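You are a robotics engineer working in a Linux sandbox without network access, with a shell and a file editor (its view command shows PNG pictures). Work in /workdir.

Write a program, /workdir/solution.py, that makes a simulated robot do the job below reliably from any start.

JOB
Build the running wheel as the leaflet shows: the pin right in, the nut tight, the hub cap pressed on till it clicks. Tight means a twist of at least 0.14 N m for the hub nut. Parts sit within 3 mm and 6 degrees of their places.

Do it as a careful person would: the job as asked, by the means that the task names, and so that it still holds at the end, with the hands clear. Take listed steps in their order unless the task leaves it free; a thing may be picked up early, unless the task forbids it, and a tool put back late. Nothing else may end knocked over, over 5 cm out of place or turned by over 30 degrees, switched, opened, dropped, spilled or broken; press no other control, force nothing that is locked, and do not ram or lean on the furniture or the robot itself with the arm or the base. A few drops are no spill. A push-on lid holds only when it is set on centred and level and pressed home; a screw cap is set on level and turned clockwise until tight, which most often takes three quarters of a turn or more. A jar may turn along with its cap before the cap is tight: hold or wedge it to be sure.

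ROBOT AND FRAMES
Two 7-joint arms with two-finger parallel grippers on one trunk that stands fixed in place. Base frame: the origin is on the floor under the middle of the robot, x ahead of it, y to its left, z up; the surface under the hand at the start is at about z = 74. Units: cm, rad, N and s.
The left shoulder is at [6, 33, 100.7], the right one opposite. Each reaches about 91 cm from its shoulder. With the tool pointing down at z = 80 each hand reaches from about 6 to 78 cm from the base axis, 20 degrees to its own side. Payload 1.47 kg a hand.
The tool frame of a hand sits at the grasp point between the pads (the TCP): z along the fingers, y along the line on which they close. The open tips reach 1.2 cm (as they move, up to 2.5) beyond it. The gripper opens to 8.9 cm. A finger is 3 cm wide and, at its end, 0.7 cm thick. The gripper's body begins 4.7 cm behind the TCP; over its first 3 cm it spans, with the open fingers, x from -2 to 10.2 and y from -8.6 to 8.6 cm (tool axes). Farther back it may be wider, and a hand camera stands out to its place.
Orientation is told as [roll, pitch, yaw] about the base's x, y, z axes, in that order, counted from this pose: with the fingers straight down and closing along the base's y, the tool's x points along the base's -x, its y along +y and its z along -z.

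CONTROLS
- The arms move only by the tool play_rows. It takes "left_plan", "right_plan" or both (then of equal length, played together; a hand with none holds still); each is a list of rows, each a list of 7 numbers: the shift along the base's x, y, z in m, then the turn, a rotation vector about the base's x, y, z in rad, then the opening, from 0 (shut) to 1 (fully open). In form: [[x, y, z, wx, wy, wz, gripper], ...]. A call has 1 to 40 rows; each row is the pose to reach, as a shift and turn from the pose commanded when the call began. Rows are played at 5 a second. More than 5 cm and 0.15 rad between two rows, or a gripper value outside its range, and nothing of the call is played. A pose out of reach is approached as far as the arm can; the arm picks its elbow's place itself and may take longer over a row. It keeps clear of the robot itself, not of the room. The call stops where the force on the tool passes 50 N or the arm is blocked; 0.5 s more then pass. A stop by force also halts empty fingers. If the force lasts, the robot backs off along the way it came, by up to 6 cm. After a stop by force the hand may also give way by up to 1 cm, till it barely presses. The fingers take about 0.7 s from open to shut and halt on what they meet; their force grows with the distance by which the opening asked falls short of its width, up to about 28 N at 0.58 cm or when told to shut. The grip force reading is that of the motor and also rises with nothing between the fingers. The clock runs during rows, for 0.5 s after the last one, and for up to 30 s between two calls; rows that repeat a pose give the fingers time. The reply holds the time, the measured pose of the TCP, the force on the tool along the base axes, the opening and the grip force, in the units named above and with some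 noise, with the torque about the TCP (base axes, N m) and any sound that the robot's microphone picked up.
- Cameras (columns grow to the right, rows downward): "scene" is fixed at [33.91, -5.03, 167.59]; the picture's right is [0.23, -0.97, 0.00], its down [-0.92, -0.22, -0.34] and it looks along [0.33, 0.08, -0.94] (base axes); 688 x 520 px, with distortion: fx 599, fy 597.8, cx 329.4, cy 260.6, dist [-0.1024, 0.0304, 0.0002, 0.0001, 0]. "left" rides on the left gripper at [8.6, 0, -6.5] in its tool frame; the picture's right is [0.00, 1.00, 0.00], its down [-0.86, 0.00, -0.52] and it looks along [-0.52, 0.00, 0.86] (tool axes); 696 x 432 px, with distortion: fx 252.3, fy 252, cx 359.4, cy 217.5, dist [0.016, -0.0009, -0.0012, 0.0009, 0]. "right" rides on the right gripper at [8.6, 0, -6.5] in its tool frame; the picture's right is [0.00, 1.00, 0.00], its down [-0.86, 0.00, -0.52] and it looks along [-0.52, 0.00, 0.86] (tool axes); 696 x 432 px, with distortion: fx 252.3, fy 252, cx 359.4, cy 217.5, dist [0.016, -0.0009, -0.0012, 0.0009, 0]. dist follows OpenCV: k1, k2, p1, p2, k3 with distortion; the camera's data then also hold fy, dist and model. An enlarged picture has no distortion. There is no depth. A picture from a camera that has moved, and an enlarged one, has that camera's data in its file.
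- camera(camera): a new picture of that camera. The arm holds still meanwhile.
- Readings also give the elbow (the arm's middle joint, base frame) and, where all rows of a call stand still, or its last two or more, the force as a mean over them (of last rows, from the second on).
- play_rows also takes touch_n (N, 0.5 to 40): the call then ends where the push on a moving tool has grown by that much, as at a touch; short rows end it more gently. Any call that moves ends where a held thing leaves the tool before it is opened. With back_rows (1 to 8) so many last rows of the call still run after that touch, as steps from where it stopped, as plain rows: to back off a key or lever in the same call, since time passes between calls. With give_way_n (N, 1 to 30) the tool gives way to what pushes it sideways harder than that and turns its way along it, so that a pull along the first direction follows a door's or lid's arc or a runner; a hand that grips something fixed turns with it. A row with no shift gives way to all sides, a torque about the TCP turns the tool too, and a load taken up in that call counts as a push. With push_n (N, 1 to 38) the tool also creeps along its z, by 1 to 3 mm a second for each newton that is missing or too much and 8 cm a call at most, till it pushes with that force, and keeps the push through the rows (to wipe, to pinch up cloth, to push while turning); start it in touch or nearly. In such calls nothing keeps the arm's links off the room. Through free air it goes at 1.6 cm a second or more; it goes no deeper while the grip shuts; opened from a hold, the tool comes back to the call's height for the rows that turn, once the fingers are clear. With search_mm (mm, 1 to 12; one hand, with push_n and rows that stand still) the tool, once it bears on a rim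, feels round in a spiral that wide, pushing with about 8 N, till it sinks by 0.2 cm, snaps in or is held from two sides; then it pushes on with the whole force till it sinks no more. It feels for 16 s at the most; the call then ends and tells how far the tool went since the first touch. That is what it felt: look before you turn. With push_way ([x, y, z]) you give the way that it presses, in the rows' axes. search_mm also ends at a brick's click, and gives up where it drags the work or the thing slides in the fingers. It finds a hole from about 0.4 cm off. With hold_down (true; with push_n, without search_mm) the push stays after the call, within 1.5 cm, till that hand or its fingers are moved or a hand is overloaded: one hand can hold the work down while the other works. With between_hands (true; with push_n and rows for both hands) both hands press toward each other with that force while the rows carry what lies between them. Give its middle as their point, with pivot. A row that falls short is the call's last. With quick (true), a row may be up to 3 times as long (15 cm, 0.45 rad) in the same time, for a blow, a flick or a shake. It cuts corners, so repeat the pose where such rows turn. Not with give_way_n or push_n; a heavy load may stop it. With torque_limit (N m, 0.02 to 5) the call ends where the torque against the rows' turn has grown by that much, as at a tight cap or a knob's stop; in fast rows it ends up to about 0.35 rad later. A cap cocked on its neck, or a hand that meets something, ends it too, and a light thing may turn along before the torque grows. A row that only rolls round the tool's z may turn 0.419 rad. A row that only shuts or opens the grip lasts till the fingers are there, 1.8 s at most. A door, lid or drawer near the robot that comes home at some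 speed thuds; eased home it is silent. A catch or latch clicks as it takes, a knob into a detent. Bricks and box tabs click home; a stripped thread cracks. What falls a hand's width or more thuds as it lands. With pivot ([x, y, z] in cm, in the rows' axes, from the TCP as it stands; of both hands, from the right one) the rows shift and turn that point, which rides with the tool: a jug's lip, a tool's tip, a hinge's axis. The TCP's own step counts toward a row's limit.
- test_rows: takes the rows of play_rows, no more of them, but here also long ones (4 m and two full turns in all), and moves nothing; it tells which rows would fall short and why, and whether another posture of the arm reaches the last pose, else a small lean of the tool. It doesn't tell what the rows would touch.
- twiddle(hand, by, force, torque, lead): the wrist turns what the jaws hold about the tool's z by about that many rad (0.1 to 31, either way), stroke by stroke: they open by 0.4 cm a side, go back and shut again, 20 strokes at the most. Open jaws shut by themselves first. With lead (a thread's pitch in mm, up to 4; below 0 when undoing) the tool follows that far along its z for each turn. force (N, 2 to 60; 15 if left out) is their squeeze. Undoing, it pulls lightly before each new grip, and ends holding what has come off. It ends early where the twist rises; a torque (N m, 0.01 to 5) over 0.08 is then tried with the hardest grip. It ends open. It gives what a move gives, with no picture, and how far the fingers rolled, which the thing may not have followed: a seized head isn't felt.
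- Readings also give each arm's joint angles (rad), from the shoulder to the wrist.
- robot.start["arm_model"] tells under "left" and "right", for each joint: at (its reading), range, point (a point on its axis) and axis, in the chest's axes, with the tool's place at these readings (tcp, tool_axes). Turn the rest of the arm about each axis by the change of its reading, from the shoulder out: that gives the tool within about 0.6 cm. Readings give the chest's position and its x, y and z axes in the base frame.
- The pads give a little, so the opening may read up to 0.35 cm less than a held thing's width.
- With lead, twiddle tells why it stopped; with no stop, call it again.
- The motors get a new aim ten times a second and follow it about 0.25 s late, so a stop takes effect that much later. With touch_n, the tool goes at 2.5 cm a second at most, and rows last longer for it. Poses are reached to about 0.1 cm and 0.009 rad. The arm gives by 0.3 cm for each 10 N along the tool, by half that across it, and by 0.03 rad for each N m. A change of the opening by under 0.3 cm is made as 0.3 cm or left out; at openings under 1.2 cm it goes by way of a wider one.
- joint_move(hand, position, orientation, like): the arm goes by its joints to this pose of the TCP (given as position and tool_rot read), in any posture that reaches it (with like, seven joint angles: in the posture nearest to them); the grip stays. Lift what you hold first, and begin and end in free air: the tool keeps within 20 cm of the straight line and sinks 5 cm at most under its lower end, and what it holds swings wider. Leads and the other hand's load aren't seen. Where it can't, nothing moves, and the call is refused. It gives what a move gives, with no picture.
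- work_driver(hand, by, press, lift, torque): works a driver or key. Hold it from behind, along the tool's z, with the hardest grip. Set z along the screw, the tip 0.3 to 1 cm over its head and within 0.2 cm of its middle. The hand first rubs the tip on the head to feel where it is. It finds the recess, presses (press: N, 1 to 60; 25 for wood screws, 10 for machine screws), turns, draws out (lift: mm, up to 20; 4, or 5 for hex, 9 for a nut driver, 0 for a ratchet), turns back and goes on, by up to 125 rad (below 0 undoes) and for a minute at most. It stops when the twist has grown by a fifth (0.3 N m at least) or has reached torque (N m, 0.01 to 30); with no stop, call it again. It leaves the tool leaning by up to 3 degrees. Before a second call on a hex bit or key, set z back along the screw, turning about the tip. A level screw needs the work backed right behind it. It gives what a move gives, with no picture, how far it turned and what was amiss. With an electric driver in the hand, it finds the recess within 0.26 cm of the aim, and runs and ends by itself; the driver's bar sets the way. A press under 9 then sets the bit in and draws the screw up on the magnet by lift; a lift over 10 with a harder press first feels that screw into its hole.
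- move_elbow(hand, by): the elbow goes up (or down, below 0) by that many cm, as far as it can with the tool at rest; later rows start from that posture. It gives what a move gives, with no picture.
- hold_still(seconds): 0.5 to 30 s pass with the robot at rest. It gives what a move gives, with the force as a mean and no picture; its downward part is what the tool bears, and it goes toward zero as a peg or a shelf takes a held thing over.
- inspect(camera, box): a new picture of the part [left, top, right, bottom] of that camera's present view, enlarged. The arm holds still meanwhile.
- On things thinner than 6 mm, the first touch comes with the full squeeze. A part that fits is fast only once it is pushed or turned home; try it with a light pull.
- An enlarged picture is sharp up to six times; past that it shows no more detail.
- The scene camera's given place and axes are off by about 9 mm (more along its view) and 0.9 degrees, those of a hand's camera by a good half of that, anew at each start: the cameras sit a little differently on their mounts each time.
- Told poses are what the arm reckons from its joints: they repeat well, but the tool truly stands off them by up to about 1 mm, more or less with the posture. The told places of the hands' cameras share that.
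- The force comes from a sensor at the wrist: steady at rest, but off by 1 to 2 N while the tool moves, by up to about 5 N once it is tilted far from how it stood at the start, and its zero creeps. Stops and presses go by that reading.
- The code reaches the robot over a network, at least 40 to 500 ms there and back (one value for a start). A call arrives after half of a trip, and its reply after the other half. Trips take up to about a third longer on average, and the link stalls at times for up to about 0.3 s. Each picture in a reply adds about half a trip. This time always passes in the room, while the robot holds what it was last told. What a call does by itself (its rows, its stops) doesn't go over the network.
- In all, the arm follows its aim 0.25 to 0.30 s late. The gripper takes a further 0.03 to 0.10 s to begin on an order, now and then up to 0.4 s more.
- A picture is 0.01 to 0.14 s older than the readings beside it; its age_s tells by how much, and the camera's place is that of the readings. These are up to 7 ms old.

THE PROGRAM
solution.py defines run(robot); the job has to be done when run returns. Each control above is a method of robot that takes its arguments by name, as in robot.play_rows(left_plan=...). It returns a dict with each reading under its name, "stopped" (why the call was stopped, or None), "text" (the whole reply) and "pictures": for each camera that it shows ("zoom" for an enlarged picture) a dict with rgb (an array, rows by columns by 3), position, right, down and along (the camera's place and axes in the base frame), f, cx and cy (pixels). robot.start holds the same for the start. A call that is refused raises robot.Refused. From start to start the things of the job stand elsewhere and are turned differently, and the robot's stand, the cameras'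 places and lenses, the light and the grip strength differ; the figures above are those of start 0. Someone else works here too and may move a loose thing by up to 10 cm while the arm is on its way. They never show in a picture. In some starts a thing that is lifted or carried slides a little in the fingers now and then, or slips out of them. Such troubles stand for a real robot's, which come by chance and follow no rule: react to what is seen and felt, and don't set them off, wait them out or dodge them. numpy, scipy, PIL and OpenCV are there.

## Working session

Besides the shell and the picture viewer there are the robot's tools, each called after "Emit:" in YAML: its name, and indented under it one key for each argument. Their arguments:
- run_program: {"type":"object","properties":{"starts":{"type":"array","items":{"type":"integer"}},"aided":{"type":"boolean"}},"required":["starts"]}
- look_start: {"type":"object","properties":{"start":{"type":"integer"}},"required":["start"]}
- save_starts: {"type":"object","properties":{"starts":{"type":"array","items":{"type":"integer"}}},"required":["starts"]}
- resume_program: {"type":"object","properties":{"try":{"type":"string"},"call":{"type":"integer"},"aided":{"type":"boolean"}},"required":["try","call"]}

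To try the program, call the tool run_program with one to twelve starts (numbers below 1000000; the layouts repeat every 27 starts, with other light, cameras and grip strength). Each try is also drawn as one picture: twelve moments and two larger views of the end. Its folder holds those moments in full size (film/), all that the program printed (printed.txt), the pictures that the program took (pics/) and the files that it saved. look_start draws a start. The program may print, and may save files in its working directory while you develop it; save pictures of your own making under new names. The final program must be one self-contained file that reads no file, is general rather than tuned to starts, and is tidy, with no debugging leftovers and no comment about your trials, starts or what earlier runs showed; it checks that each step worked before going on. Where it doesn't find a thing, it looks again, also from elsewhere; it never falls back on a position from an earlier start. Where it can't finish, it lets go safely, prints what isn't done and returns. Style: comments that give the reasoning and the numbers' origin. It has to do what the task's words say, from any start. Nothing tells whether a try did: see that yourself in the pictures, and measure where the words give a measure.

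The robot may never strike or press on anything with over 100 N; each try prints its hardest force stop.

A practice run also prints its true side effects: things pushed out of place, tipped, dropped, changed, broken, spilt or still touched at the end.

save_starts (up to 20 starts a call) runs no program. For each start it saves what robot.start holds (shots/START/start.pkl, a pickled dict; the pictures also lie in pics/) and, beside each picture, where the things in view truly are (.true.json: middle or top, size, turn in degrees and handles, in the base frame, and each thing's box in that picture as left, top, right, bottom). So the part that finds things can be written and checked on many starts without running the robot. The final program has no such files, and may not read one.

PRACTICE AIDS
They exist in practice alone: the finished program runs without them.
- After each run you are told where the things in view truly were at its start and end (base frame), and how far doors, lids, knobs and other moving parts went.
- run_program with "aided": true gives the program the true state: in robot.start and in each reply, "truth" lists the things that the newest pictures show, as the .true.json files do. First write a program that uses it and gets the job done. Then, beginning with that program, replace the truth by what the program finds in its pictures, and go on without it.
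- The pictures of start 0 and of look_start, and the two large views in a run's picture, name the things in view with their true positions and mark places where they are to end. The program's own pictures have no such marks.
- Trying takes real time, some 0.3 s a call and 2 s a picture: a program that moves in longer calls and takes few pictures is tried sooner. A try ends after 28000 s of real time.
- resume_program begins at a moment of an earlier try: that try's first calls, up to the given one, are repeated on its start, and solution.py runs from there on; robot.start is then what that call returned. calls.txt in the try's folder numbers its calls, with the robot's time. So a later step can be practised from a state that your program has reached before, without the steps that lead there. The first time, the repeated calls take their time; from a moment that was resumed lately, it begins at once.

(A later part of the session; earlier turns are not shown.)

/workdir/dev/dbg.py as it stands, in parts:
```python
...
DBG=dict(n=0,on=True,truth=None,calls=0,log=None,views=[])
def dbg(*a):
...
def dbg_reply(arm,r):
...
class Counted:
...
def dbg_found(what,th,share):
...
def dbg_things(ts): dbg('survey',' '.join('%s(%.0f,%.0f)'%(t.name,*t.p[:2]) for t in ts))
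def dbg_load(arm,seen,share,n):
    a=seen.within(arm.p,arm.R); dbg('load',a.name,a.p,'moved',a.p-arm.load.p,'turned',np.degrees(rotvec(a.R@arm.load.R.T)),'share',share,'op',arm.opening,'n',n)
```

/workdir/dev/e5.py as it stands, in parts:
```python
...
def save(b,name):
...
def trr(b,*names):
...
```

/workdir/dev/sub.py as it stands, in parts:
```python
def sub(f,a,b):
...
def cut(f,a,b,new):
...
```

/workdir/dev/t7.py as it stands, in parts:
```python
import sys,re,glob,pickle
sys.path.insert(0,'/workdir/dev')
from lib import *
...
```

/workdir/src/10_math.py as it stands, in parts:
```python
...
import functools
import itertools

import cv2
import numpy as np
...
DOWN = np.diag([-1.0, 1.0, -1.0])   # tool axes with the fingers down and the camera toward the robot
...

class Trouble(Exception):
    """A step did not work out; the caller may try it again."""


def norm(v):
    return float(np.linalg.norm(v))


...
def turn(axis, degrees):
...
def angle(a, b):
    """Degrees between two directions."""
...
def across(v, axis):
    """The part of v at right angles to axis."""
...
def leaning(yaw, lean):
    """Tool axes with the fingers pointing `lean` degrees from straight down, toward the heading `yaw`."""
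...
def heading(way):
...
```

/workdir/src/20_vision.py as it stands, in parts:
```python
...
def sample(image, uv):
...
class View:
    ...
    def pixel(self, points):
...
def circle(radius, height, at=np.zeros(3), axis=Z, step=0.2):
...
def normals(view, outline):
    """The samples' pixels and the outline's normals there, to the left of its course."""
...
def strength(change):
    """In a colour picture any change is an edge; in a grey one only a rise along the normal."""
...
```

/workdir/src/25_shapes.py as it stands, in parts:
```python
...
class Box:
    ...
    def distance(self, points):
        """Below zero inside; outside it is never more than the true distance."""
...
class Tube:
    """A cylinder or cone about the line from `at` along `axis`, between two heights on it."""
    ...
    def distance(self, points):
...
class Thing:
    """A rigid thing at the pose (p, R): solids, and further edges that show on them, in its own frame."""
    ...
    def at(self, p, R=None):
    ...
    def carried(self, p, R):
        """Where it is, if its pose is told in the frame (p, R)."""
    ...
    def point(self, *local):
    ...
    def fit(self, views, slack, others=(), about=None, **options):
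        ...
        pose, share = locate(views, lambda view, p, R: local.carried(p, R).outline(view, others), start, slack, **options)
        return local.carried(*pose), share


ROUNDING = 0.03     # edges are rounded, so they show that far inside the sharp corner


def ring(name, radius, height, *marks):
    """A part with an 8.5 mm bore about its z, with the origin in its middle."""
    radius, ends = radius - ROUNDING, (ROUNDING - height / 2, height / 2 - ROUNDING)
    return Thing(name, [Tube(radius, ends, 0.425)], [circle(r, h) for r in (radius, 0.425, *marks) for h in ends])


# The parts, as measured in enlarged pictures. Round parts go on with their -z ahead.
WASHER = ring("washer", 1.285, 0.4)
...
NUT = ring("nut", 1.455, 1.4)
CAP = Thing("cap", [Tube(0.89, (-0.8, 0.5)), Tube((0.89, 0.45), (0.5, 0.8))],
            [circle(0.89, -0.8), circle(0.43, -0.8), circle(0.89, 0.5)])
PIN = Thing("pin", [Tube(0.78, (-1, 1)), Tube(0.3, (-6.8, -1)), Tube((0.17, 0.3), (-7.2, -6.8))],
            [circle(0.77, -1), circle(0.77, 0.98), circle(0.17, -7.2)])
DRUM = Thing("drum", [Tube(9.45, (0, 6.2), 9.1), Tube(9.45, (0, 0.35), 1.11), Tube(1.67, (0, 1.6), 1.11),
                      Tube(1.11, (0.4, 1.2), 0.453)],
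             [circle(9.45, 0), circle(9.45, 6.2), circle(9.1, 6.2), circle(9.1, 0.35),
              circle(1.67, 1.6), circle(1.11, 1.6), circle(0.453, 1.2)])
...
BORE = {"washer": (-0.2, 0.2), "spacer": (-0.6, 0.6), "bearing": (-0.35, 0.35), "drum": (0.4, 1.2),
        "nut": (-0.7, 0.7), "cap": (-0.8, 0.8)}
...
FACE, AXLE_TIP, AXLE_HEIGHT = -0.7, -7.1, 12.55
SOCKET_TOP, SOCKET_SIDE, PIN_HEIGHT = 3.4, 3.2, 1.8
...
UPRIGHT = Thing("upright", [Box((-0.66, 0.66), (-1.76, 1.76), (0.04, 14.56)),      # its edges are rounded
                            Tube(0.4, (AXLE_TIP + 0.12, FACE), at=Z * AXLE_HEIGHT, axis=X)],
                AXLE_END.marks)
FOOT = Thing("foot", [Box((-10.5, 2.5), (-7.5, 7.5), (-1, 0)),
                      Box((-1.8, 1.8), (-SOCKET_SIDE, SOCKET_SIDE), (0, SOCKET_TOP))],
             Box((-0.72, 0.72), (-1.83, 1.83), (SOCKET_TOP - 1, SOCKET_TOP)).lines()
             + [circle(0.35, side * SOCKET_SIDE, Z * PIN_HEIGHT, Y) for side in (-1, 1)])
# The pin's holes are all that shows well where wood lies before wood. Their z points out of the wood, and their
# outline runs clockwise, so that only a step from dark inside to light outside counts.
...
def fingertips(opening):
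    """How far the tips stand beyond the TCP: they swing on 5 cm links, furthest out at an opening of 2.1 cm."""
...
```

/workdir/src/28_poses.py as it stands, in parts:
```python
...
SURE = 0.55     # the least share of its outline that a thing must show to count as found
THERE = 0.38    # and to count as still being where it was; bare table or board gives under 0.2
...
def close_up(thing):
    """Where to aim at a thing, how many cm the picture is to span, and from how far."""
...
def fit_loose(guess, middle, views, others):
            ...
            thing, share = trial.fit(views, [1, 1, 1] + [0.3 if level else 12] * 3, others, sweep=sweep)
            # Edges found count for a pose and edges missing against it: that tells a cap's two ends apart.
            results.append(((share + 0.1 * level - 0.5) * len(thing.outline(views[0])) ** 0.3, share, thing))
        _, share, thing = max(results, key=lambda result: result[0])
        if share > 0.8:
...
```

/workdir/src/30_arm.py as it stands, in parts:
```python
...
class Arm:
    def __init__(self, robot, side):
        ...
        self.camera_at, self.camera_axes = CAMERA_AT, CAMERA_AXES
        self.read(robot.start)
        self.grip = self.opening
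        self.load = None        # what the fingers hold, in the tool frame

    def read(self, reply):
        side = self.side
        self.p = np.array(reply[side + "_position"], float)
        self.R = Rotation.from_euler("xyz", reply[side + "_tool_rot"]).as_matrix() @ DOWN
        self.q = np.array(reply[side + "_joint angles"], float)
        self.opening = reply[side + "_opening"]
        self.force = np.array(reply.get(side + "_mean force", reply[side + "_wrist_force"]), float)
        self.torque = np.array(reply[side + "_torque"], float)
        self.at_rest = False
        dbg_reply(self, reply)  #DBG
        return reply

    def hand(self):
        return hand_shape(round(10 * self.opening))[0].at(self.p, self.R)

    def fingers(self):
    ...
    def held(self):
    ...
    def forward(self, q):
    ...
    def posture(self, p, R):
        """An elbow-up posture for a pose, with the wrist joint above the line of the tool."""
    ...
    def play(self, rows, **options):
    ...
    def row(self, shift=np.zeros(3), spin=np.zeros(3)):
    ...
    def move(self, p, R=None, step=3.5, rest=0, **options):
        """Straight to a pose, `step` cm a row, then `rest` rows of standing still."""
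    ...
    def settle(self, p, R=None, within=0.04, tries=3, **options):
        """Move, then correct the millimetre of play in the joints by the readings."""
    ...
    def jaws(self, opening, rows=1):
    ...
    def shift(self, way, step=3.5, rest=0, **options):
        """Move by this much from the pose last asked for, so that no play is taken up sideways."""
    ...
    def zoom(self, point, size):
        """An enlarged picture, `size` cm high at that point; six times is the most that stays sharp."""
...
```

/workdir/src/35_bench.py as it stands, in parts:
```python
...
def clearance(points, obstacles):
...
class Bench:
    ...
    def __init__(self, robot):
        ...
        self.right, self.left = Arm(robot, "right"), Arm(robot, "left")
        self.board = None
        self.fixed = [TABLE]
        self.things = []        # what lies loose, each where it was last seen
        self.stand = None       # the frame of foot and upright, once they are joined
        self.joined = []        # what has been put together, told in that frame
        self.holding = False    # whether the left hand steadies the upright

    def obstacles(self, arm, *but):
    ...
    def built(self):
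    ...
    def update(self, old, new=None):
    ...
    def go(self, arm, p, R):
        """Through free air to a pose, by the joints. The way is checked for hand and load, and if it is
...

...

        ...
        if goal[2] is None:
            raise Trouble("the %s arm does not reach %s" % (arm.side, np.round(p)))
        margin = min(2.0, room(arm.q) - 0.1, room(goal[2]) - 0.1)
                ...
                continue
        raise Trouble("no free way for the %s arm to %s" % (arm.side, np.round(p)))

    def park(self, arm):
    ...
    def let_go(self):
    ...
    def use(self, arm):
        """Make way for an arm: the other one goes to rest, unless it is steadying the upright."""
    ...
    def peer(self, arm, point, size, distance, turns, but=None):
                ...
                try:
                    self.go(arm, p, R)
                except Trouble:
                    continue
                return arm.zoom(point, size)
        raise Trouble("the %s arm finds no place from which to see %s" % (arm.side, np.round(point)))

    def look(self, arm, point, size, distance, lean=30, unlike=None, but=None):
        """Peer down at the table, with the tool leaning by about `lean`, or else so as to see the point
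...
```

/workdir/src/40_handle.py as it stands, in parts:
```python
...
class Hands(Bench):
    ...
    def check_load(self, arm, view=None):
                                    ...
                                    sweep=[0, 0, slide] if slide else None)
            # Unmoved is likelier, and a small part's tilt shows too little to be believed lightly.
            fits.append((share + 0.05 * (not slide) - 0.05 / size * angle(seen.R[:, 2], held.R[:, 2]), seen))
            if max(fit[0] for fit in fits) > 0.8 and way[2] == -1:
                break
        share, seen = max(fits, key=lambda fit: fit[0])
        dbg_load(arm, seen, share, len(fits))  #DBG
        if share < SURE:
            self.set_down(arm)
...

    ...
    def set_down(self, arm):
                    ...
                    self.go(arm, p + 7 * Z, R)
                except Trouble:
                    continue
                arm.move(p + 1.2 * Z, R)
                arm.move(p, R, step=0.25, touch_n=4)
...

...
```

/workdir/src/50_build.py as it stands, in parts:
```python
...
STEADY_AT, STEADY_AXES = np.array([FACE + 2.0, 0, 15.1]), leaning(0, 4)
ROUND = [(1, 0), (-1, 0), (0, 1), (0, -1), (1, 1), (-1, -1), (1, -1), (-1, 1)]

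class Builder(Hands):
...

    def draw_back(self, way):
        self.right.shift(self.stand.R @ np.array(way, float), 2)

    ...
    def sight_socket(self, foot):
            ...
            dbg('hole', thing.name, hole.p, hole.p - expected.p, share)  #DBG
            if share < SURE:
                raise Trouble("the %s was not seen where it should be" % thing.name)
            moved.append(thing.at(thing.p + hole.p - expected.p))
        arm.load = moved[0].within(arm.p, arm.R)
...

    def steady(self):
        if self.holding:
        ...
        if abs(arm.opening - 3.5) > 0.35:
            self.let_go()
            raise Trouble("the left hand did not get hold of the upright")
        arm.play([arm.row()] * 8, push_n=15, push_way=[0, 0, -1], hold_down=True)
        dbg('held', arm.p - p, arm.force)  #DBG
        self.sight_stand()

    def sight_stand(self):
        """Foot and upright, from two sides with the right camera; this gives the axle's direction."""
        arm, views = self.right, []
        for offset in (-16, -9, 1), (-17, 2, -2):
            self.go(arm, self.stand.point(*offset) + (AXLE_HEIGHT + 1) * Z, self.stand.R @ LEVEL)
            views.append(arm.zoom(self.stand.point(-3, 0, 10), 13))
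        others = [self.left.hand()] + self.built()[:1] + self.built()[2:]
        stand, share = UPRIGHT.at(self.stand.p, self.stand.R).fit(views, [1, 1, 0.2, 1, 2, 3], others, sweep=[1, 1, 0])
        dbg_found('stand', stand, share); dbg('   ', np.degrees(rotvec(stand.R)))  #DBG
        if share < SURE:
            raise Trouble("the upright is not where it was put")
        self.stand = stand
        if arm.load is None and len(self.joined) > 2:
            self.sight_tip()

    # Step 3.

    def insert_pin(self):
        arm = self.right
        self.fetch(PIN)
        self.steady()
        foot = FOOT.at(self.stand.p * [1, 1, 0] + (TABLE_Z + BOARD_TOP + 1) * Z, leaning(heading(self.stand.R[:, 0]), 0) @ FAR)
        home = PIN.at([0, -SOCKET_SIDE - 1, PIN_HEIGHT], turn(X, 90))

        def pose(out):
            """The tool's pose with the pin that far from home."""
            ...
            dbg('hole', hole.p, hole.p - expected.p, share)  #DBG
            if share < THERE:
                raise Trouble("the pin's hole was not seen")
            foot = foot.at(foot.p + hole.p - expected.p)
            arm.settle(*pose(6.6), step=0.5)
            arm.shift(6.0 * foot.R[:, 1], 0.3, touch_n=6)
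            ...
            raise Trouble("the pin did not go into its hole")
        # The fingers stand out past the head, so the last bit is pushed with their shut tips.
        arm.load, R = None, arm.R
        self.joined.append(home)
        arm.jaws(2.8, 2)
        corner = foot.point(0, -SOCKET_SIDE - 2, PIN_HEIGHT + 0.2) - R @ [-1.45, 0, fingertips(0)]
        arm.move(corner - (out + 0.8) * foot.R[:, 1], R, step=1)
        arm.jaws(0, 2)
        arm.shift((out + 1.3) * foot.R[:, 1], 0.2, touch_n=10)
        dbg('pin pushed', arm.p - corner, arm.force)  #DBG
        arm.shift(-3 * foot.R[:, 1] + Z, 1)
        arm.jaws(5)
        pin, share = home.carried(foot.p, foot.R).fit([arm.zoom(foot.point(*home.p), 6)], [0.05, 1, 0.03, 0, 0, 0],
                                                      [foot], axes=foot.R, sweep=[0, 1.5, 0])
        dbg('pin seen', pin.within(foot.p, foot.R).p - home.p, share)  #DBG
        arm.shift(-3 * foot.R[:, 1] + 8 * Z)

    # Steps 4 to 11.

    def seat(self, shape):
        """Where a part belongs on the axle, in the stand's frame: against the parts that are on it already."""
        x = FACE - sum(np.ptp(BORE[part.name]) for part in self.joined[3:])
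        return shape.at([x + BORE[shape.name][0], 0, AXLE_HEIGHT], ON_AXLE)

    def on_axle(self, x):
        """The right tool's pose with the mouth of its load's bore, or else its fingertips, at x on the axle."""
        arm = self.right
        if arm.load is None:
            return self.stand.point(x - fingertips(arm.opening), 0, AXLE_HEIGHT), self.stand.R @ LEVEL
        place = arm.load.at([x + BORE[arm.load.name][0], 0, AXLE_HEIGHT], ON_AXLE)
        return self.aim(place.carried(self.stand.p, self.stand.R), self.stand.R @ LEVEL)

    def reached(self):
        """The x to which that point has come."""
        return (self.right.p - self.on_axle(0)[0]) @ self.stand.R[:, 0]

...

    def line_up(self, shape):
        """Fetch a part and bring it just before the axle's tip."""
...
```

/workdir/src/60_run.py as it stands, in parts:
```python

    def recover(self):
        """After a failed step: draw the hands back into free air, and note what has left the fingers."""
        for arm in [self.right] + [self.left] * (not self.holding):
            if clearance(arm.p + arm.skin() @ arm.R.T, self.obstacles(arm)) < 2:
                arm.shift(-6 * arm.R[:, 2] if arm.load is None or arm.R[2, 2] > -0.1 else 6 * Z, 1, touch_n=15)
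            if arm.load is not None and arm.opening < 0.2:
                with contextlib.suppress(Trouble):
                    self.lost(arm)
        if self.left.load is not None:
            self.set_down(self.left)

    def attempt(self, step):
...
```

```bash
cd /workdir; grep -h survey runs/034*/log.txt | cut -c1-200; python3 - <<'E'
import json,glob
for s in list(range(27))+[27,32,41,42,43,53]+list(range(1001,1015)):
    f=sorted(glob.glob('shots/%d/pics/*scene*.true.json'%s))
    if not f: continue
    T=json.load(open(f[0])); T=T if isinstance(T,list) else T.get('things',T)
    g=lambda k:[t for t in T if k in t['name']]
    p=g('pin'); f=g('foot')[0]['centre']
    print(s,s%27,'pin rel foot',[round(a-b,1) for a,b in zip(p[0]['centre'],f)] if p else None,p and (p[0]['yaw'],p[0]['tilt']),end=' | ' if s%2 else '\n')
E
```

```text
[22] survey drum(64,28) foot(68,9) upright(56,-4) pin(47,-15) nut(57,-24) washer(70,-19) washer(70,-12) bearing(64,-12) bearing(64,-19) cap(49,-20) spacer(74,12)
[22] survey drum(59,32) foot(68,9) upright(56,-4) pin(47,-7) nut(60,-21) washer(71,-19) washer(71,-12) bearing(64,-12) bearing(65,-19) cap(45,-21) spacer(59,-10)
[22] survey drum(67,32) foot(68,9) upright(57,-4) pin(47,-15) nut(63,-23) washer(71,-12) washer(71,-19) bearing(64,-12) bearing(64,-19) cap(53,-24) spacer(79,-6)
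[22] survey drum(63,28) foot(68,9) upright(56,-4) pin(46,-9) nut(56,-15) washer(70,-19) washer(70,-12) bearing(64,-19) bearing(64,-12) cap(51,-26) spacer(79,5)
[22] survey drum(68,31) foot(73,9) upright(61,-4) pin(54,-15) nut(61,-26) washer(76,-19) washer(76,-12) bearing(69,-19) bearing(69,-12) cap(50,-22) spacer(82,-10)
[22] survey drum(73,27) foot(73,4) upright(61,-9) pin(57,-18) nut(62,-29) washer(75,-24) washer(75,-17) bearing(69,-17) bearing(69,-24) cap(56,-31) spacer(80,-10)
0 0 pin rel foot [-16.9, -21.2, -2.5] (-93.0, 5)
1 1 pin rel foot [-12.2, -15.6, -1.0] (-90.0, 0) | 2 2 pin rel foot [-11.2, -21.3, -1.4] (-73.0, 1)
3 3 pin rel foot [-12.2, -15.6, -1.0] (-90.0, 0) | 4 4 pin rel foot [-12.2, -15.6, -1.0] (-90.0, 0)
5 5 pin rel foot [-18.0, -13.0, -2.5] (-69.0, 5) | 6 6 pin rel foot [-18.4, -22.0, -2.5] (75.0, 112)
7 7 pin rel foot [-14.5, -20.9, -1.7] (-33.0, 8) | 8 8 pin rel foot [-16.0, -19.4, -2.0] (-128.0, 128)
9 9 pin rel foot [-13.8, -17.4, -1.6] (-111.0, 5) | 10 10 pin rel foot [-16.2, -18.9, -2.0] (112.0, 4)Traceback (most recent call last):
  File "<stdin>", line 7, in <module>
IndexError: list index out of range
```

```bash
cd /workdir; grep -h "pin out\|pin pushed\|pin seen\|\] held\|\] stand\|\] steady" runs/034*/log.txt | cut -c1-130 | sed -E 's/ +/ /g'; cat dev/lay.py
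```

```text
[108] steady upright [68.01 9.45 75.84] tilt 0.8 yaw -0.3 share 0.80 err [-0.09 0.13 -0.11] (true tilt 91 yaw -90.0)
[114] held [ 0.14 -0.05 0.02] [-1.66 0.8 12.2 ]
[120] stand upright [67.94 9.3 75.84] tilt 0.5 yaw 0.1 share 0.81 err [-0.1 0.01 -0.04] (true tilt 90 yaw -90.0)
[143] pin out 0.83 [-1.5 -4.1 0.9]
[147] pin pushed [-0. -0.09 0.05] [-0.2 -2.4 0.8]
[151] pin seen [ 0. -0.16 0.02] 0.97
[321] steady upright [68.55 9.13 75.81] tilt 0.5 yaw 0.7 share 0.79 err [-0.1 0.01 -0.12] (true tilt 91 yaw -89.0)
[327] held [ 0.2 -0.03 0.01] [-2.04 0.93 12.48]
[334] stand upright [68.62 9.12 75.82] tilt 0.5 yaw 1.0 share 0.74 err [-0.02 0.07 -0.05] (true tilt 90 yaw -89.0)
[130] steady upright [67.74 9.27 75.61] tilt 0.8 yaw 0.6 share 0.71 err [-0.16 -0.06 -0.34] (true tilt 91 yaw -90.0)
[136] held [ 0.1 -0. 0.04] [-2.51 1.76 12.6 ]
[142] stand upright [68.39 8.99 75.89] tilt 0.9 yaw 0.1 share 0.60 err [ 0.28 -0.35 -0.06] (true tilt 89 yaw -90.0)
[167] pin out 0.76 [-0.9 -2.2 -0.1]
[171] pin pushed [ 0. -0.19 -0.05] [-0.2 -0.8 -0.6]
[175] pin seen [ 0.05 -0.29 0.02] 0.97
[449] steady upright [67.9 9.26 75.97] tilt 0.5 yaw 0.9 share 0.78 err [-0.16 -0.09 0.04] (true tilt 91 yaw -89.0)
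[453] held [ 0.16 -0.05 -0.08] [-1.36 1.73 12.63]
[460] stand upright [68.36 8.95 75.86] tilt 0.5 yaw 0.3 share 0.81 err [ 0.33 -0.28 -0.01] (true tilt 90 yaw -89.0)
[90] steady upright [67.94 9.33 75.85] tilt 0.1 yaw 0.1 share 0.81 err [-0.07 0.03 -0.05] (true tilt 90 yaw -90.0)
[94] held [0.13 0. 0.06] [-3.3 1.88 12.68]
[100] stand upright [68.15 9.32 75.99] tilt 0.9 yaw 0.2 share 0.84 err [0.07 0. 0.14] (true tilt 89 yaw -90.0)
[174] pin out 0.67 [0.5 0.2 0.2]
[178] pin pushed [ 0.05 -0.02 -0.04] [-1.5 -6.4 2.4]
[182] pin seen [-0.03 -0.14 0.01] 0.95
[268] steady upright [68.06 9.11 75.97] tilt 0.4 yaw 0.2 share 0.81 err [-0.09 0.01 0.09] (true tilt 90 yaw -90.0)
[273] held [ 0.16 -0.06 -0.04] [-2.18 1.75 12.42]
[279] stand upright [68.31 9.12 76.03] tilt 0.9 yaw 0.1 share 0.79 err [ 0.02 -0.01 0.18] (true tilt 89 yaw -90.0)
[407] steady upright [70.06 9.04 76. ] tilt 0.7 yaw -0.7 share 0.57 err [1.54 0.04 0.13] (true tilt 91 yaw -90.0)
[425] steady upright [70.19 8.88 75.99] tilt 0.6 yaw 0.1 share 0.58 err [ 1.66 -0.1 0.12] (true tilt 91 yaw -90.0)
[443] steady upright [71.34 9.43 76. ] tilt 1.2 yaw -0.2 share 0.58 err [2.89 0.49 0.16] (true tilt 91 yaw -90.0)
[463] steady upright [72.61 8.68 75.99] tilt 1.3 yaw -0.4 share 0.50 err [ 4.16 -0.24 0.16] (true tilt 91 yaw -90.0)
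[482] steady upright [72.56 8.73 76. ] tilt 1.4 yaw 0.0 share 0.49 err [ 4.14 -0.22 0.17] (true tilt 91 yaw -90.0)
[100] steady upright [72.36 9.46 75.66] tilt 0.7 yaw -0.0 share 0.75 err [-0.02 0.03 -0.28] (true tilt 90 yaw -90.0)
[106] held [0.13 0.02 0.09] [-1.13 1.01 12.43]
[112] stand upright [72.34 9.38 75.81] tilt 0.5 yaw -0.2 share 0.83 err [ 0.01 -0.01 -0.06] (true tilt 90 yaw -90.0)
[134] pin out 0.90 [0.2 0.1 0.2]
[138] pin pushed [ 0.08 -0.16 0.01] [ 0.2 -0.3 0.7]
[142] pin seen [ 0.04 -0.2 0.03] 0.94
[336] steady upright [72.57 9.2 75.86] tilt 0.3 yaw 0.9 share 0.69 err [-0.11 -0.01 -0.03] (true tilt 90 yaw -89.0)
[340] held [ 0.15 0. -0.06] [-0.62 0.29 11.87]
[347] stand upright [72.8 9.26 75.82] tilt 0.3 yaw 0.8 share 0.79 err [ 0.03 0.04 -0.07] (true tilt 90 yaw -89.0)
[87] steady upright [70.19 5.29 75.9 ] tilt 0.3 yaw 0.2 share 0.79 err [-0.08 -0.11 0.01] (true tilt 90 yaw -90.0)
[92] held [ 0.1 -0.01 -0.01] [-2.34 2.15 12.46]
[98] stand upright [70.2 5.4 75.85] tilt 1.2 yaw 0.4 share 0.90 err [-0.15 0.05 0.01] (true tilt 89 yaw -90.0)
[119] pin out 0.79 [ 0.3 -2.5 -0.7]
[123] pin pushed [ 0.08 -0.19 0.03] [-1. -1.2 0.5]
[127] pin seen [ 0.04 -0.38 0.02] 0.93
[358] steady upright [70.47 5.11 75.81] tilt 0.3 yaw 1.7 share 0.74 err [-0.15 -0.14 -0.09] (true tilt 91 yaw -88.0)
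[362] held [ 0.1 0.02 -0.08] [-1.02 0.77 12.22]
[368] stand upright [70.65 5.29 75.81] tilt 0.4 yaw 1.6 share 0.90 err [-0. 0.08 -0.07] (true tilt 90 yaw -89.0)
import json,glob,numpy as np
def layout(s):
    T={}
    for f in glob.glob('/workdir/shots/%d/pics/*.true.json'%s):
        for t in json.load(open(f))['things']:
            if 'centre' in t: T.setdefault(t['name'],t)
    return T
def board(T):
    for k,o in (('running wheel work board',(0,0)),('wheel foot',(1,0)),('wheel upright',(.7,-13.5)),('laundry basket',(10,-49.3))):
        if k in T: return np.r_[np.array(T[k]['centre'][:2])-o,0]
if __name__=='__main__':
  for s in range(27):
    T=layout(s); B=board(T); o='%2d B(%d,%.0f)'%(s,B[0],B[1])
    for k in ('axle spacer','hub cap','hub nut','locking pin','wheel drum'):
        t=T.get(k)
        o+=' | %s'%k.split()[1][:3]+('%5.1f %5.1f %4.1f'%tuple(np.array(t['centre'])-B)+(' t%d'%t['tilt'] if t['tilt']>2 and k!='locking pin' else '')+(' y%d'%t['yaw'] if k=='locking pin' else '') if t else ' --')
    print(o)
```

```bash
cd /workdir; for d in runs/034*; do grep -A4 "pin seen" $d/log.txt | cut -c1-100 | tr '\n' ' ' | sed -E 's/ +/ /g'; echo; done; rm -f v/a.png;  python3 crop.py 4 400 runs/034_start7/f127.jpg runs/034_start41/f175.jpg runs/034_start32/f151.jpg runs/034_start53/f142.jpg
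```

```text
[151] pin seen [ 0. -0.16 0.02] 0.97 [153] T wheel upright [65.0, 9.3, 83.2] -90.00 90 [153] T locking pin [68.1, 8.2, 77.7] -90.00 0 [153] T wheel foot [64.1, 9.3, 77.1] -90.00 0 [153] SAVED s2 
[175] pin seen [ 0.05 -0.29 0.02] 0.97 [177] T wheel upright [64.8, 9.2, 83.2] -90.00 90 [177] T locking pin [68.0, 8.2, 77.7] -90.00 23 [177] T wheel foot [64.0, 9.3, 77.1] -90.00 0 [177] SAVED s2 
[182] pin seen [-0.03 -0.14 0.01] 0.95 [184] T wheel upright [65.1, 9.1, 83.2] -90.00 89 [184] T locking pin [68.2, 8.1, 77.7] -90.00 45 [184] T wheel foot [64.2, 9.2, 77.1] -90.00 0 [184] SAVED s2 
[142] pin seen [ 0.04 -0.2 0.03] 0.94 [144] T wheel upright [69.2, 9.4, 83.2] -90.00 90 [144] T locking pin [72.4, 8.3, 77.7] -90.00 0 [144] T wheel foot [68.4, 9.4, 77.1] -90.00 0 [144] SAVED s2 
[127] pin seen [ 0.04 -0.38 0.02] 0.93 [129] T wheel upright [67.3, 5.3, 83.2] -90.00 89 [129] T locking pin [70.5, 4.3, 77.7] -90.00 0 [129] T wheel foot [66.5, 5.3, 77.1] -90.00 0 [129] SAVED s2 
```

View /workdir/v/a.png

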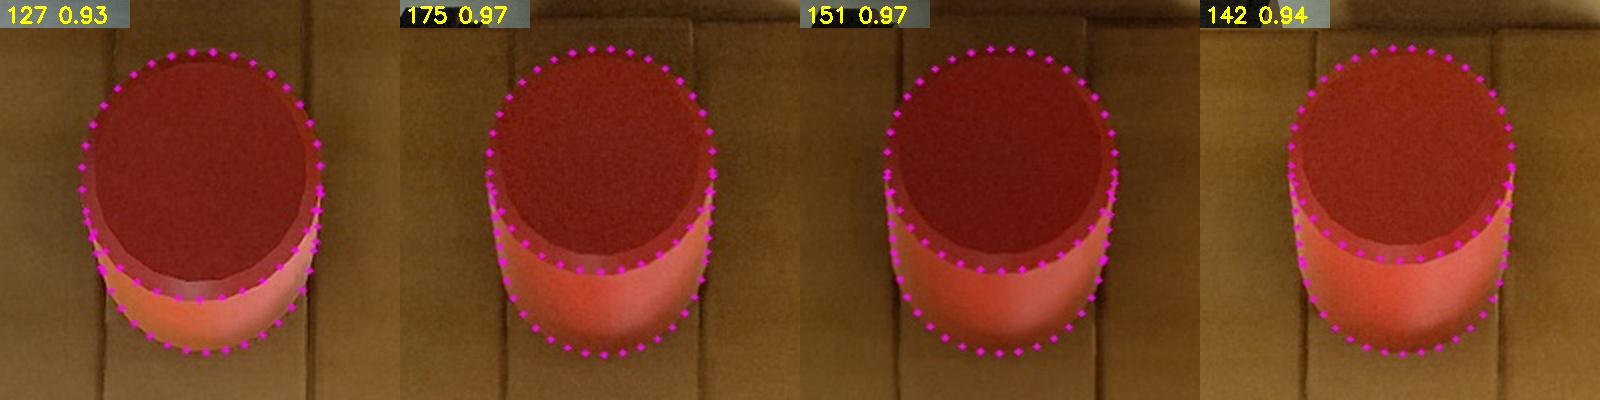

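```bash
cd /workdir; cp -r src /tmp/src_ctx5; cat > /tmp/ed.py <<'E'
import sys; sys.path.insert(0,'/workdir/dev')
from sub import *
# ---- math
sub('10','''class Trouble(Exception):
    """A step did not work out; the caller may try it again."""
''','''class Trouble(Exception):
    """A step did not work out; the caller may try it again."""


class NoWay(Trouble):
    """A move could not be planned; the caller may choose another goal."""
''')
sub('10','import itertools\n','import itertools\nimport re\n')
# ---- shapes
cut('25','ROUNDING = 0.03','CAP = Thing','''ROUNDING = 0.02     # edges are rounded, so they show that far inside the sharp corner


def ring(name, radius, height, *marks):
    """A part with an 8.5 mm bore about its z, with the origin in its middle."""
    ends = (ROUNDING - height / 2, height / 2 - ROUNDING)
    return Thing(name, [Tube(radius, ends, 0.425)], [circle(r, h) for r in (radius, 0.425, *marks) for h in ends])


# The parts, as measured in enlarged pictures. Round parts go on with their -z ahead.
WASHER = ring("washer", 1.285, 0.4)
SPACER = ring("spacer", 0.775, 1.2)
BEARING = ring("bearing", 1.07, 0.7, 0.612, 0.9)
NUT = ring("nut", 1.455, 1.4)
''')
sub('25','''        return local.carried(*pose), share
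''','''        return local.carried(*pose), share

    def merit(self, views, share):
        """A figure by which to choose among fitted poses. Even a wrong pose finds faint edges for a third of
        its outline and more, so the contrast that the outline accounts for is counted too."""
        contrast = 0
        for view in views:
            outline = self.outline(view)
            uv, normal = normals(view, outline[None])
            length = np.linalg.norm(view.pixel(outline[:, 1]) - uv[0], axis=1)
            contrast += strength(sample(view.tones, uv - 1.5 * normal) - sample(view.tones, uv + 1.5 * normal))[0] @ length
        return (share - 0.35) * np.sqrt(contrast)
''')
sub('25','''# The pin's holes are all''','''STAND = Thing("stand", FOOT.solids + UPRIGHT.solids, UPRIGHT.marks)
# The pin's holes are all''')
sub('28','''            # Edges found count for a pose and edges missing against it: that tells a cap's two ends apart.
            results.append(((share + 0.1 * level - 0.5) * len(thing.outline(views[0])) ** 0.3, share, thing))
''','''            results.append((thing.merit(views, share + 0.13 * level), share, thing))
''')
# ---- arm
sub('30','''        self.read(robot.start)
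        self.grip = self.opening
''','''        self.both = [self]      # every reply tells of both arms
        self.clicks = 0         # how many the microphone has picked up during this arm's moves
        self.read(robot.start)
        self.grip = self.opening
''')
cut('30','    def read(self, reply):','    def hand(self):','''    def read(self, reply):
        for arm in self.both:
            side = arm.side
            arm.p = np.array(reply[side + "_position"], float)
            arm.R = Rotation.from_euler("xyz", reply[side + "_tool_rot"]).as_matrix() @ DOWN
            arm.q = np.array(reply[side + "_joint angles"], float)
            arm.opening = reply[side + "_opening"]
            arm.force = np.array(reply.get(side + "_mean force", reply[side + "_wrist_force"]), float)
        self.clicks += len(re.findall("heard:.*click", reply.get("text", "")))
        self.at_rest = False
        dbg_reply(self, reply)  #DBG
        return reply

''')
# ---- bench
sub('35','''        self.board = None
''','''        self.right.both = self.left.both = [self.right, self.left]
        self.board = None
''')
sub('35','''        self.stand = None       # the frame of foot and upright, once they are joined
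        self.joined = []        # what has been put together, told in that frame
        self.holding = False    # whether the left hand steadies the upright
''','''        self.holding = 0        # the force with which the left hand holds the upright down, if it does
        self.stand = None
        self.joined = []        # what has been put together, told in the stand's frame

    @property
    def stand(self):
        """The frame of foot and upright, once they are joined. The left arm gives a few millimetres under a
        push, and while it holds the upright, the stand goes with it."""
        stand, hand = self.measured
        return stand.at(stand.p + (self.left.p - hand) * [1, 1, 0]) if self.holding else stand

    @stand.setter
    def stand(self, stand):
        self.measured = stand, self.left.p
''')
sub('35','''            raise Trouble("the %s arm does not reach %s"''','''            raise NoWay("the %s arm does not reach %s"''')
sub('35','''        raise Trouble("no free way''','''        raise NoWay("no free way''')
sub('35','''                try:
                    self.go(arm, p, R)
                except Trouble:
                    continue
                return arm.zoom(point, size)
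        raise Trouble("the %s arm finds''','''                with contextlib.suppress(NoWay):
                    self.go(arm, p, R)
                    return arm.zoom(point, size)
        raise NoWay("the %s arm finds''')
sub('35','''            self.holding = False
            self.left.jaws(6, 2)''','''            self.stand, self.holding = self.stand, 0
            self.left.jaws(6, 2)''')
sub('35','''                except Trouble:
                    dbg('examine failed',''','''                except NoWay:
                    dbg('examine failed',''')
# ---- handle
sub('40','''                except Trouble:
                    continue
                arm.move(p + 1.2 * Z, R)''','''                except NoWay:
                    continue
                arm.move(p + 1.2 * Z, R)''')
cut('40',"            # Unmoved is likelier, and a small","        dbg_load(arm",'''            # Unmoved is likelier, and a small part's tilt shows too little to be believed lightly.
            share += 0.05 * (not slide) - 0.05 / size * angle(seen.R[:, 2], held.R[:, 2])
            fits.append((seen.merit([view], share), share, seen))
            _, share, seen = max(fits, key=lambda fit: fit[0])
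            if share > 0.8 and way[2] == -1:
                break
''')
sub('40','''            self.let_go()
        raise Trouble("neither hand can get at the %s" % thing.name)
''','''            self.let_go()
        self.nudge(first, thing)

    def nudge(self, arm, thing):
        """Shove a thing that no grip can get at 3 cm into the open, with the flat of the shut fingers."""
        self.use(arm)
        obstacles = [other for other in self.obstacles(arm, thing) if other.distance(thing.p) < 30]
        radius = close_up(thing)[1] / 2 if thing.name in ("drum", "upright") else thing.solids[0].radii[0]
        around, skin = circle(radius + 2, 0)[:, 0], arm.skin(0)

        def crowding(yaw):
            places = thing.p + np.array([1, 2, 3])[:, None, None] * (turn(Z, yaw) @ X) + around
            return sum(np.count_nonzero(other.distance(places) < 0) for other in obstacles)

        for yaw, rise in itertools.product(sorted(range(0, 360, 15), key=crowding), (-0.3, 0, 0.3)):
            way, R = turn(Z, yaw) @ X, leaning(min(yaw + 90, yaw - 90, key=off_centre), 0)
            p = thing.p - (radius + 1.1) * way + (rise + fingertips(0)) * Z     # a finger is 0.75 thick
            if (all(clearance(p + k * way + skin @ R.T, obstacles) > 0.1 for k in (0, 1, 2, 3.4))
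                    and thing.distance(p + skin @ R.T).min() > 0.1 and arm.posture(p + 7 * Z, R) is not None):
                dbg('nudge', thing.name, yaw, rise)  #DBG
                arm.jaws(0)
                self.go(arm, p + 7 * Z, R)
                arm.move(p + 1.8 * Z, R)
                if not arm.settle(p, R, 0.06, step=0.5, touch_n=5)["stopped"]:
                    arm.shift(3.4 * way, 0.2, touch_n=8)
                    self.update(thing, thing.at(thing.p + 3 * way))
                arm.shift(7 * Z, 2)
                arm.jaws(4)
                return
        raise Trouble("neither hand can get at the %s" % thing.name)
''')
cut('40','    def recover(self):','','''    def recover(self):
        """After a failed step: draw the hands back into free air, and note what has left the fingers."""
        for arm in [self.right] + [self.left] * (not self.holding):
            if arm.load is not None and arm.opening < 0.2:
                with contextlib.suppress(Trouble):
                    self.lost(arm)
            if clearance(arm.p + arm.skin() @ arm.R.T, self.obstacles(arm)) < 2:
                arm.shift(-6 * arm.R[:, 2] if arm.load is None or arm.R[2, 2] > -0.1 else 6 * Z, 1, touch_n=15)
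        if self.left.load is not None:
            self.set_down(self.left)
''')
# ---- build
cut('50','    def steady(self):','    def sight_stand(self):','''    def find_stand(self):
        """Foot and upright from above, on the left hand's way to them. If they have been moved, from higher up."""
        def fit(view, sweep, yaws):
            fits = [STAND.at(self.stand.p, turn(Z, yaw + heading(self.stand.R[:, 0]))).fit(
                [view], [1, 1, 0.03, 0.3, 0.3, 4], self.built()[2:], sweep=[sweep, sweep, 0], reaches=(16, 9, 5, 3)) for yaw in yaws]
            stand, share = max(fits, key=lambda fit: fit[0].merit([view], fit[1]))
            dbg_found('steady', UPRIGHT.at(stand.p, stand.R), share)  #DBG
            if share > SURE:
                self.stand = stand
            return share > SURE

        for lean in 20, 35, 5:
            self.go(self.left, self.stand.point(*STEADY_AT) + [-3, 1, 7], self.stand.R @ STEADY_AXES)
            if fit(self.left.zoom(self.stand.point(-1, 0, 9), 15), 2, (0, -6, 6)):
                return
            fit(self.look(self.left, self.stand.point(-3, 0, 6), 32, 36, lean, but=self.stand), 11, range(-30, 31, 10))
        raise Trouble("the stand was not found")

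    def steady(self, force=6):
        """Pressed down hard, the foot would stick while the top gives, and the stand would tip; 6 N let it follow."""
        arm, fresh = self.left, not self.holding
        if fresh:
            self.park(self.right)
            if arm.load is not None:
                self.set_down(arm)
            arm.jaws(6)
            self.find_stand()
            p, R = self.stand.point(*STEADY_AT), self.stand.R @ STEADY_AXES
            arm.move(p + 2.5 * Z, R)
            arm.settle(p, R, 0.06, step=1, touch_n=10)
            arm.jaws(0, 2)
            self.stand, self.holding = self.stand, force
            if abs(arm.opening - 3.5) > 0.35:
                self.let_go()
                raise Trouble("the left hand did not get hold of the upright")
        if fresh or self.holding != force:
            self.holding = force
            arm.play([arm.row()] * 8, push_n=force, push_way=[0, 0, -1], hold_down=True)
            dbg('held', arm.force)  #DBG
        if fresh:
            self.sight_stand()

''')
sub('50','''        if share < SURE:
            raise Trouble("the upright is not where it was put")
''','''        if share < THERE:
            self.let_go()
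            raise Trouble("the upright is not where it was put")
''')
sub('50','''        if arm.load is None and len(self.joined) > 2:
            self.sight_tip()
''','''        if arm.load is None and len(self.joined) > 2:
            self.sight_tip()
            self.draw_back([-7, 0, 0])
''')
sub('50','''        self.fetch(PIN)
        self.steady()
''','''        self.fetch(PIN)
        self.steady(15)         # the pin is pushed low down, where only the foot's friction holds against it
''')
cut('50',"        # The fingers stand out past the head","    # Steps 4 to 11.",'''        self.joined.append(home)
        self.foot, arm.load = foot, None
        arm.jaws(2.8, 2)

    def push_pin(self):
        """The fingers stood out past the pin's head, so the last bit is pushed with their shut tips."""
        arm, foot, home = self.right, self.foot, self.joined[2]
        R, inward = foot.R @ leaning(-90, -26), foot.R[:, 1]
        touching = foot.point(0, -SOCKET_SIDE - 2, PIN_HEIGHT + 0.2) - R @ [-1.45, 0, fingertips(0)]
        if norm(arm.p - touching) > 5:
            self.go(arm, touching - 3 * inward + 6 * Z, R)
        arm.move(touching - 2 * inward, R, step=1)
        arm.jaws(0, 2)
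        for force in 10, 18, 26:
            arm.shift(((touching - arm.p) @ inward + 0.05 * force) * inward, 0.2, touch_n=force)
            out = (touching - arm.p) @ inward
            dbg('pin pushed', out, arm.force)  #DBG
            if out < 0.3:
                break
        arm.shift(-3 * inward + Z, 1)
        arm.jaws(5)
        _, share = home.carried(foot.p, foot.R).fit([arm.zoom(foot.point(*home.p), 6)], [0.1, 1, 0.03, 0, 0, 0],
                                                    [foot], axes=foot.R, sweep=[0, 1.5, 0])
        dbg('pin seen', share)  #DBG
        arm.shift(-3 * inward + 8 * Z)
        if share < THERE:
            self.joined.pop()
            raise Trouble("the pin is not in its hole")
        if out > 0.3:
            raise Trouble("the pin stands %.0f mm out" % (10 * out))

''')
cut('50',"    def line_up(self, shape):","",'''    def feel_tip(self):
        """Touch the axle's tip with the shut fingers: that tells its x, which pictures from ahead hardly do."""
        self.fingers_to(AXLE_TIP - 0.8, 0)
        self.stand = self.stand.at(self.stand.point(0.8 - self.advance(AXLE_TIP + 0.8, 3), 0, 0))

    def fingers_to(self, x, opening):
        """Bring the empty right hand's fingertips straight back to x on the axle, and set their opening there."""
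        arm = self.right
        if norm(across(arm.p - self.on_axle(x)[0], self.stand.R[:, 0])) > 2:
            self.go(arm, *self.on_axle(AXLE_TIP - 7))
        elif self.reached() > x + 0.1:
            self.draw_back([x - self.reached(), 0, 0], 1)
        if abs(arm.grip - opening) > 0.01:
            arm.jaws(opening, 2)
        arm.settle(*self.on_axle(x), within=0.08, tries=2, step=1.5)

    def gauge(self):
        """How far the last part stands short of its seat, felt with the fingertips astride the axle.
        A part that slides freely is pushed home by it."""
        self.feel_tip()
        self.fingers_to(AXLE_TIP - 0.6, ASTRIDE)
        return self.advance(self.back() + 0.7, 5) - 0.7

    def back(self):
        """The x of the last part's outer face, when it is seated; on the drum, that of the hub's rim."""
        seat = self.joined[-1]
        return seat.p[0] - (1.6 if seat.name == "drum" else BORE[seat.name][1])

    def twist(self, angles, force):
        """Roll the right hand about the axle through these angles, pushing along it. The wrist is near the
        clockwise end of its range here, so all of them are negative."""
        arm, along = self.right, self.stand.R[:, 0]
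        if arm.load is None:
            return arm.play([arm.row(spin=roll * arm.R[:, 2]) for roll in angles], push_n=force)
        return arm.play([arm.row(spin=roll * along) for roll in angles], push_n=force,
                        push_way=along.tolist(), pivot=(arm.held().p - arm.p).tolist())

    def wring(self, goal, force):
        """Push on to x = goal while twisting to and fro. A bearing grips the axle with some 25 N, about all
        that the pads hold; when it turns, most of that friction lies round the axle, and less moves it along."""
        arm = self.right
        stroke = -(np.r_[1:4, 2:-1:-1] * 0.4 if arm.load is None else np.r_[1:7, 5:-1:-1] * 0.14)
        for _ in range(8):
            before = self.reached()
            stopped = self.twist([*stroke, *stroke, 0], force)["stopped"]
            dbg('wring', force, before - AXLE_TIP, self.reached() - AXLE_TIP, 'goal', goal - AXLE_TIP, arm.force, arm.opening, self.left.p, stopped); trr(self,'bearing','drum','washer')  #DBG
            if stopped or self.reached() > goal or self.reached() < before + 0.12:
                break

    def enter(self, shape, depth):
        """Fetch a part and bring it at least that far onto the axle. If it meets the tip, feel round for the bore."""
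        arm = self.right
        self.fetch(shape)
        self.steady()
        if shape is DRUM:       # it hides the tip, which was sighted when the left hand took hold
            self.go(arm, *self.on_axle(AXLE_TIP - 4))
            self.check_load(arm)
        else:
            self.sight_tip()
        arm.settle(*self.on_axle(AXLE_TIP - 0.5), step=0.5)
        save(self, 's_%s%d' % (shape.name, len(self.joined)))  #DBG
        self.advance(AXLE_TIP + depth + 0.5, 4)
        remedies = [lambda: arm.play([arm.row()] * 2, push_n=8, search_mm=4)]
        if shape is BEARING:
            remedies = [lambda: self.wring(AXLE_TIP + depth, 15), *remedies, lambda: self.wring(AXLE_TIP + depth, 21)]
        for remedy in remedies:
            if self.reached() < AXLE_TIP + depth and arm.opening > 0.2:
                remedy()
                dbg('remedy', self.reached() - AXLE_TIP, arm.force)  #DBG
        if self.reached() < AXLE_TIP + depth or arm.opening < 0.2:
            self.draw_back([AXLE_TIP - 1.5 - self.reached(), 0, 0], 0.5)
            raise Trouble("the %s did not go on the axle" % shape.name)

    def release(self):
        """Let go of the part on the axle, easing off the push first so that the arm does not spring forward."""
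        arm = self.right
        push = -arm.force @ self.stand.R[:, 0]
        if push > 4:
            self.draw_back([-0.05 * push, 0, 0])       # both arms together give 0.05 cm for each newton
        self.joined.append(self.seat(arm.load))
        arm.load = None
        arm.jaws(arm.opening + 0.9, 2)

    def slide_on(self, shape):
        goal = self.seat(shape).p[0] - BORE[shape.name][0]
        self.enter(shape, 1.1)
        # The fingers stand out ahead of a small part, so they carry it to a centimetre from its seat.
        if shape is DRUM:
            self.advance(goal + 0.5, 10, 0.3)
        elif shape is BEARING:
            for force in 17, 22:
                if self.reached() < goal - 1.4:
                    self.wring(goal - 1.4, force)
        elif self.reached() < goal - 1.2:
            self.advance(goal - 0.9, 10, 0.4)
        self.release()

    def push_home(self):
        for force in 17, 22, 27, None:
            short = self.gauge()
            dbg('home', self.joined[-1].name, short, self.left.p); trr(self,'bearing','drum','washer','spacer')  #DBG
            if short < 0.2 or force is None:
                break
            self.wring(self.back() + 0.02 * force, force)       # the pads give that much
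        self.draw_back([AXLE_TIP - 8 - self.reached(), 0, 0], 1.5)
        if short > 0.45:        # less than that the nut draws up
            raise Trouble("the %s stands %.0f mm short of its seat" % (self.joined[-1].name, 10 * short))

    def start_nut(self):
        """Turn the nut back, then on, without letting go; a light pull tells whether it has taken the thread."""
        arm = self.right
        self.enter(NUT, 0.45)
        turns = np.arange(1, 33) * 0.14
        for force in 5, 9:
            self.twist(-turns, 3)
            dbg('back', self.reached() - AXLE_TIP, arm.force); trr(self,'nut','washer')  #DBG
            self.twist([*turns, turns[-1]], force)
            dbg('on', self.reached() - AXLE_TIP, arm.force); trr(self,'nut','washer')  #DBG
            arm.shift(-(0.05 * force + 0.45) * self.stand.R[:, 0], 0.15, rest=3)
            dbg('pull', self.reached() - AXLE_TIP, arm.force); trr(self,'nut','washer')  #DBG
            if arm.force @ self.stand.R[:, 0] > 3.5:
                arm.shift(0.45 * self.stand.R[:, 0])
                return self.release()
            self.advance(AXLE_TIP + 1.5, 3)
        self.draw_back([AXLE_TIP - 1.5 - self.reached(), 0, 0], 0.5)
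        raise Trouble("the nut did not take the thread")

    def tighten(self):
        """Run the nut up to 0.2 N m, well over the 0.14 asked for. The thread's pitch is about 2 mm."""
        arm = self.right
        for _ in range(3):
            short = self.gauge() if self.reached() < AXLE_TIP else 1.4
            self.fingers_to(self.back() - short - 0.6, 3.9) if arm.opening < 3.4 else None
            arm.settle(*self.on_axle(self.back() - short + 1.1), within=0.06, step=0.5)
            for _ in range(8):
                reply = arm.read(self.robot.twiddle(hand="right", by=31, force=15, torque=0.2, lead=2))
                dbg('twiddle', self.reached() - AXLE_TIP, arm.opening, reply['stopped']); trr(self,'nut','washer')  #DBG
                if reply["stopped"] or self.reached() > self.back() + 1.9:
                    break
            arm.grip = arm.opening
            short = self.gauge()
            dbg('nut home', short)  #DBG
            self.draw_back([AXLE_TIP - 8 - self.reached(), 0, 0], 1.5)
            if "torque asked for" in str(reply["stopped"]) and short < 0.3:
                return
        raise Trouble("the nut is not tight")

    def set_cap(self):
        """Push the cap on as hard as the pads allow."""
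        arm = self.right
        arm.clicks = 0
        self.enter(CAP, 0.4)
        for force in 12, 18, 24:
            if not arm.clicks:
                arm.play([arm.row()] * 6, push_n=force)
                dbg('cap', force, self.reached() - AXLE_TIP, arm.force, self.left.p, self.left.force, arm.clicks); trr(self,'nut','cap','upright')  #DBG
        self.release()

    def press_cap(self):
        """If it has not clicked yet, press on its nose with the shut fingers."""
        arm = self.right
        if not arm.clicks:
            self.fingers_to(self.back() - 1.2, 0)
            dbg('nose', self.advance(self.back() + 0.7, 4) - 0.7)  #DBG
        for force in 18, 24, 28, 32, 35, 38:
            if not arm.clicks:
                arm.play([arm.row()] * 7, push_n=force)
                dbg('press', force, self.reached() - self.back(), arm.force, self.left.p, self.left.force, arm.clicks); trr(self,'nut','cap','upright')  #DBG
        self.draw_back([-2, 0, 0], 0.4)
        self.draw_back([-7, 0, 0])
        if not arm.clicks:
            raise Trouble("the cap did not click")
''')
sub('50','''    def draw_back(self, way):
        self.right.shift(self.stand.R @ np.array(way, float), 2)''','''    def draw_back(self, way, step=2):
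        self.right.shift(self.stand.R @ np.array(way, float), step)''')
sub('50','''ROUND = [(1, 0)''','''ASTRIDE = 1.2       # an opening that passes the 0.8 cm axle and bears on the narrowest ring
ROUND = [(1, 0)''')
open('/workdir/src/60_run.py','w').write('''

# ---------------------------------------------------------------- the job

def leaflet(b):
    """The leaflet's steps: what is to be done, how its part gets there, and how it is brought home and checked."""
    rings = [("the %s on the axle" % shape.name, functools.partial(b.slide_on, shape), b.push_home)
             for shape in (WASHER, SPACER, BEARING, DRUM, BEARING, WASHER)]
    return [("the upright in the foot", b.raise_upright, lambda: None), ("the pin right in", b.insert_pin, b.push_pin),
            *rings, ("the nut tight", b.start_nut, b.tighten), ("the hub cap clicked on", b.set_cap, b.press_cap)]


def attempt(b, step):
    """Try a step up to six times. A part that fails twice running may sit badly, so it is then gripped anew."""
    for count in range(6):
        try:
            return step()
        except (Trouble, b.robot.Refused) as trouble:
            dbg('TROUBLE', trouble)  #DBG
            reason = str(trouble)
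        with contextlib.suppress(Trouble, b.robot.Refused):
            b.recover()
            if count % 2 and b.right.load is not None:
                b.set_down(b.right)
    raise Trouble(reason)


def run(robot):
    robot = Counted(robot)  #DBG
    b = Builder(robot)
    work(b)  #DBG
def work(b, first=0):  #DBG
    steps = leaflet(b)

    def next_step():
        _, bring, finish = steps[0]
        if len(b.joined) + len(steps) < 12:     # the wheel has eleven parts, and this one is not on yet
            bring()
        finish()

    try:
        del steps[:first]  #DBG
        if not first:  #DBG
          attempt(b, b.survey)  #DBG2
        while steps:
            attempt(b, next_step)
            del steps[0]
            save(b, 's%d' % (10 - len(steps)))  #DBG
            if len(steps) == DBG.get('stop'): break  #DBG
    except Trouble as trouble:
        print("Stopped: %s. Not done: %s." % (trouble, "; ".join(step[0] for step in steps)))
    finally:
        for action in b.recover, lambda: b.right.load and b.set_down(b.right), lambda: b.park(b.right), b.let_go:
            with contextlib.suppress(Trouble, b.robot.Refused):
                action()
''')
E
cat dev/sub.py; python3 /tmp/ed.py
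```

```text
def sub(f,a,b):
    f=[g for g in __import__('glob').glob('/workdir/src/%s*'%f)][0]
    s=open(f).read(); assert s.count(a)==1,(f,s.count(a),a); open(f,'w').write(s.replace(a,b))
def cut(f,a,b,new):
    f=[g for g in __import__('glob').glob('/workdir/src/%s*'%f)][0]
    s=open(f).read(); i=s.index(a); j=s.index(b,i) if b else len(s); open(f,'w').write(s[:i]+new+s[j:])Traceback (most recent call last):
  File "/tmp/ed.py", line 158, in <module>
    cut('40','    def recover(self):','','''    def recover(self):
    ~~~^^^^^^^^^^^^^^^^^^^^^^^^^^^^^^^^^^^^^^^^^^^^^^^^^^^^^^^^^^^
            """After a failed step: draw the hands back into free air, and note what has left the fingers."""
            ^^^^^^^^^^^^^^^^^^^^^^^^^^^^^^^^^^^^^^^^^^^^^^^^^^^^^^^^^^^^^^^^^^^^^^^^^^^^^^^^^^^^^^^^^^^^^^^^^
    ...<7 lines>...
                self.set_down(self.left)
                ^^^^^^^^^^^^^^^^^^^^^^^^
    ''')
    ^^^^
  File "/workdir/dev/sub.py", line 6, in cut
    s=open(f).read(); i=s.index(a); j=s.index(b,i) if b else len(s); open(f,'w').write(s[:i]+new+s[j:])
                        ~~~~~~~^^^
ValueError: substring not found
```

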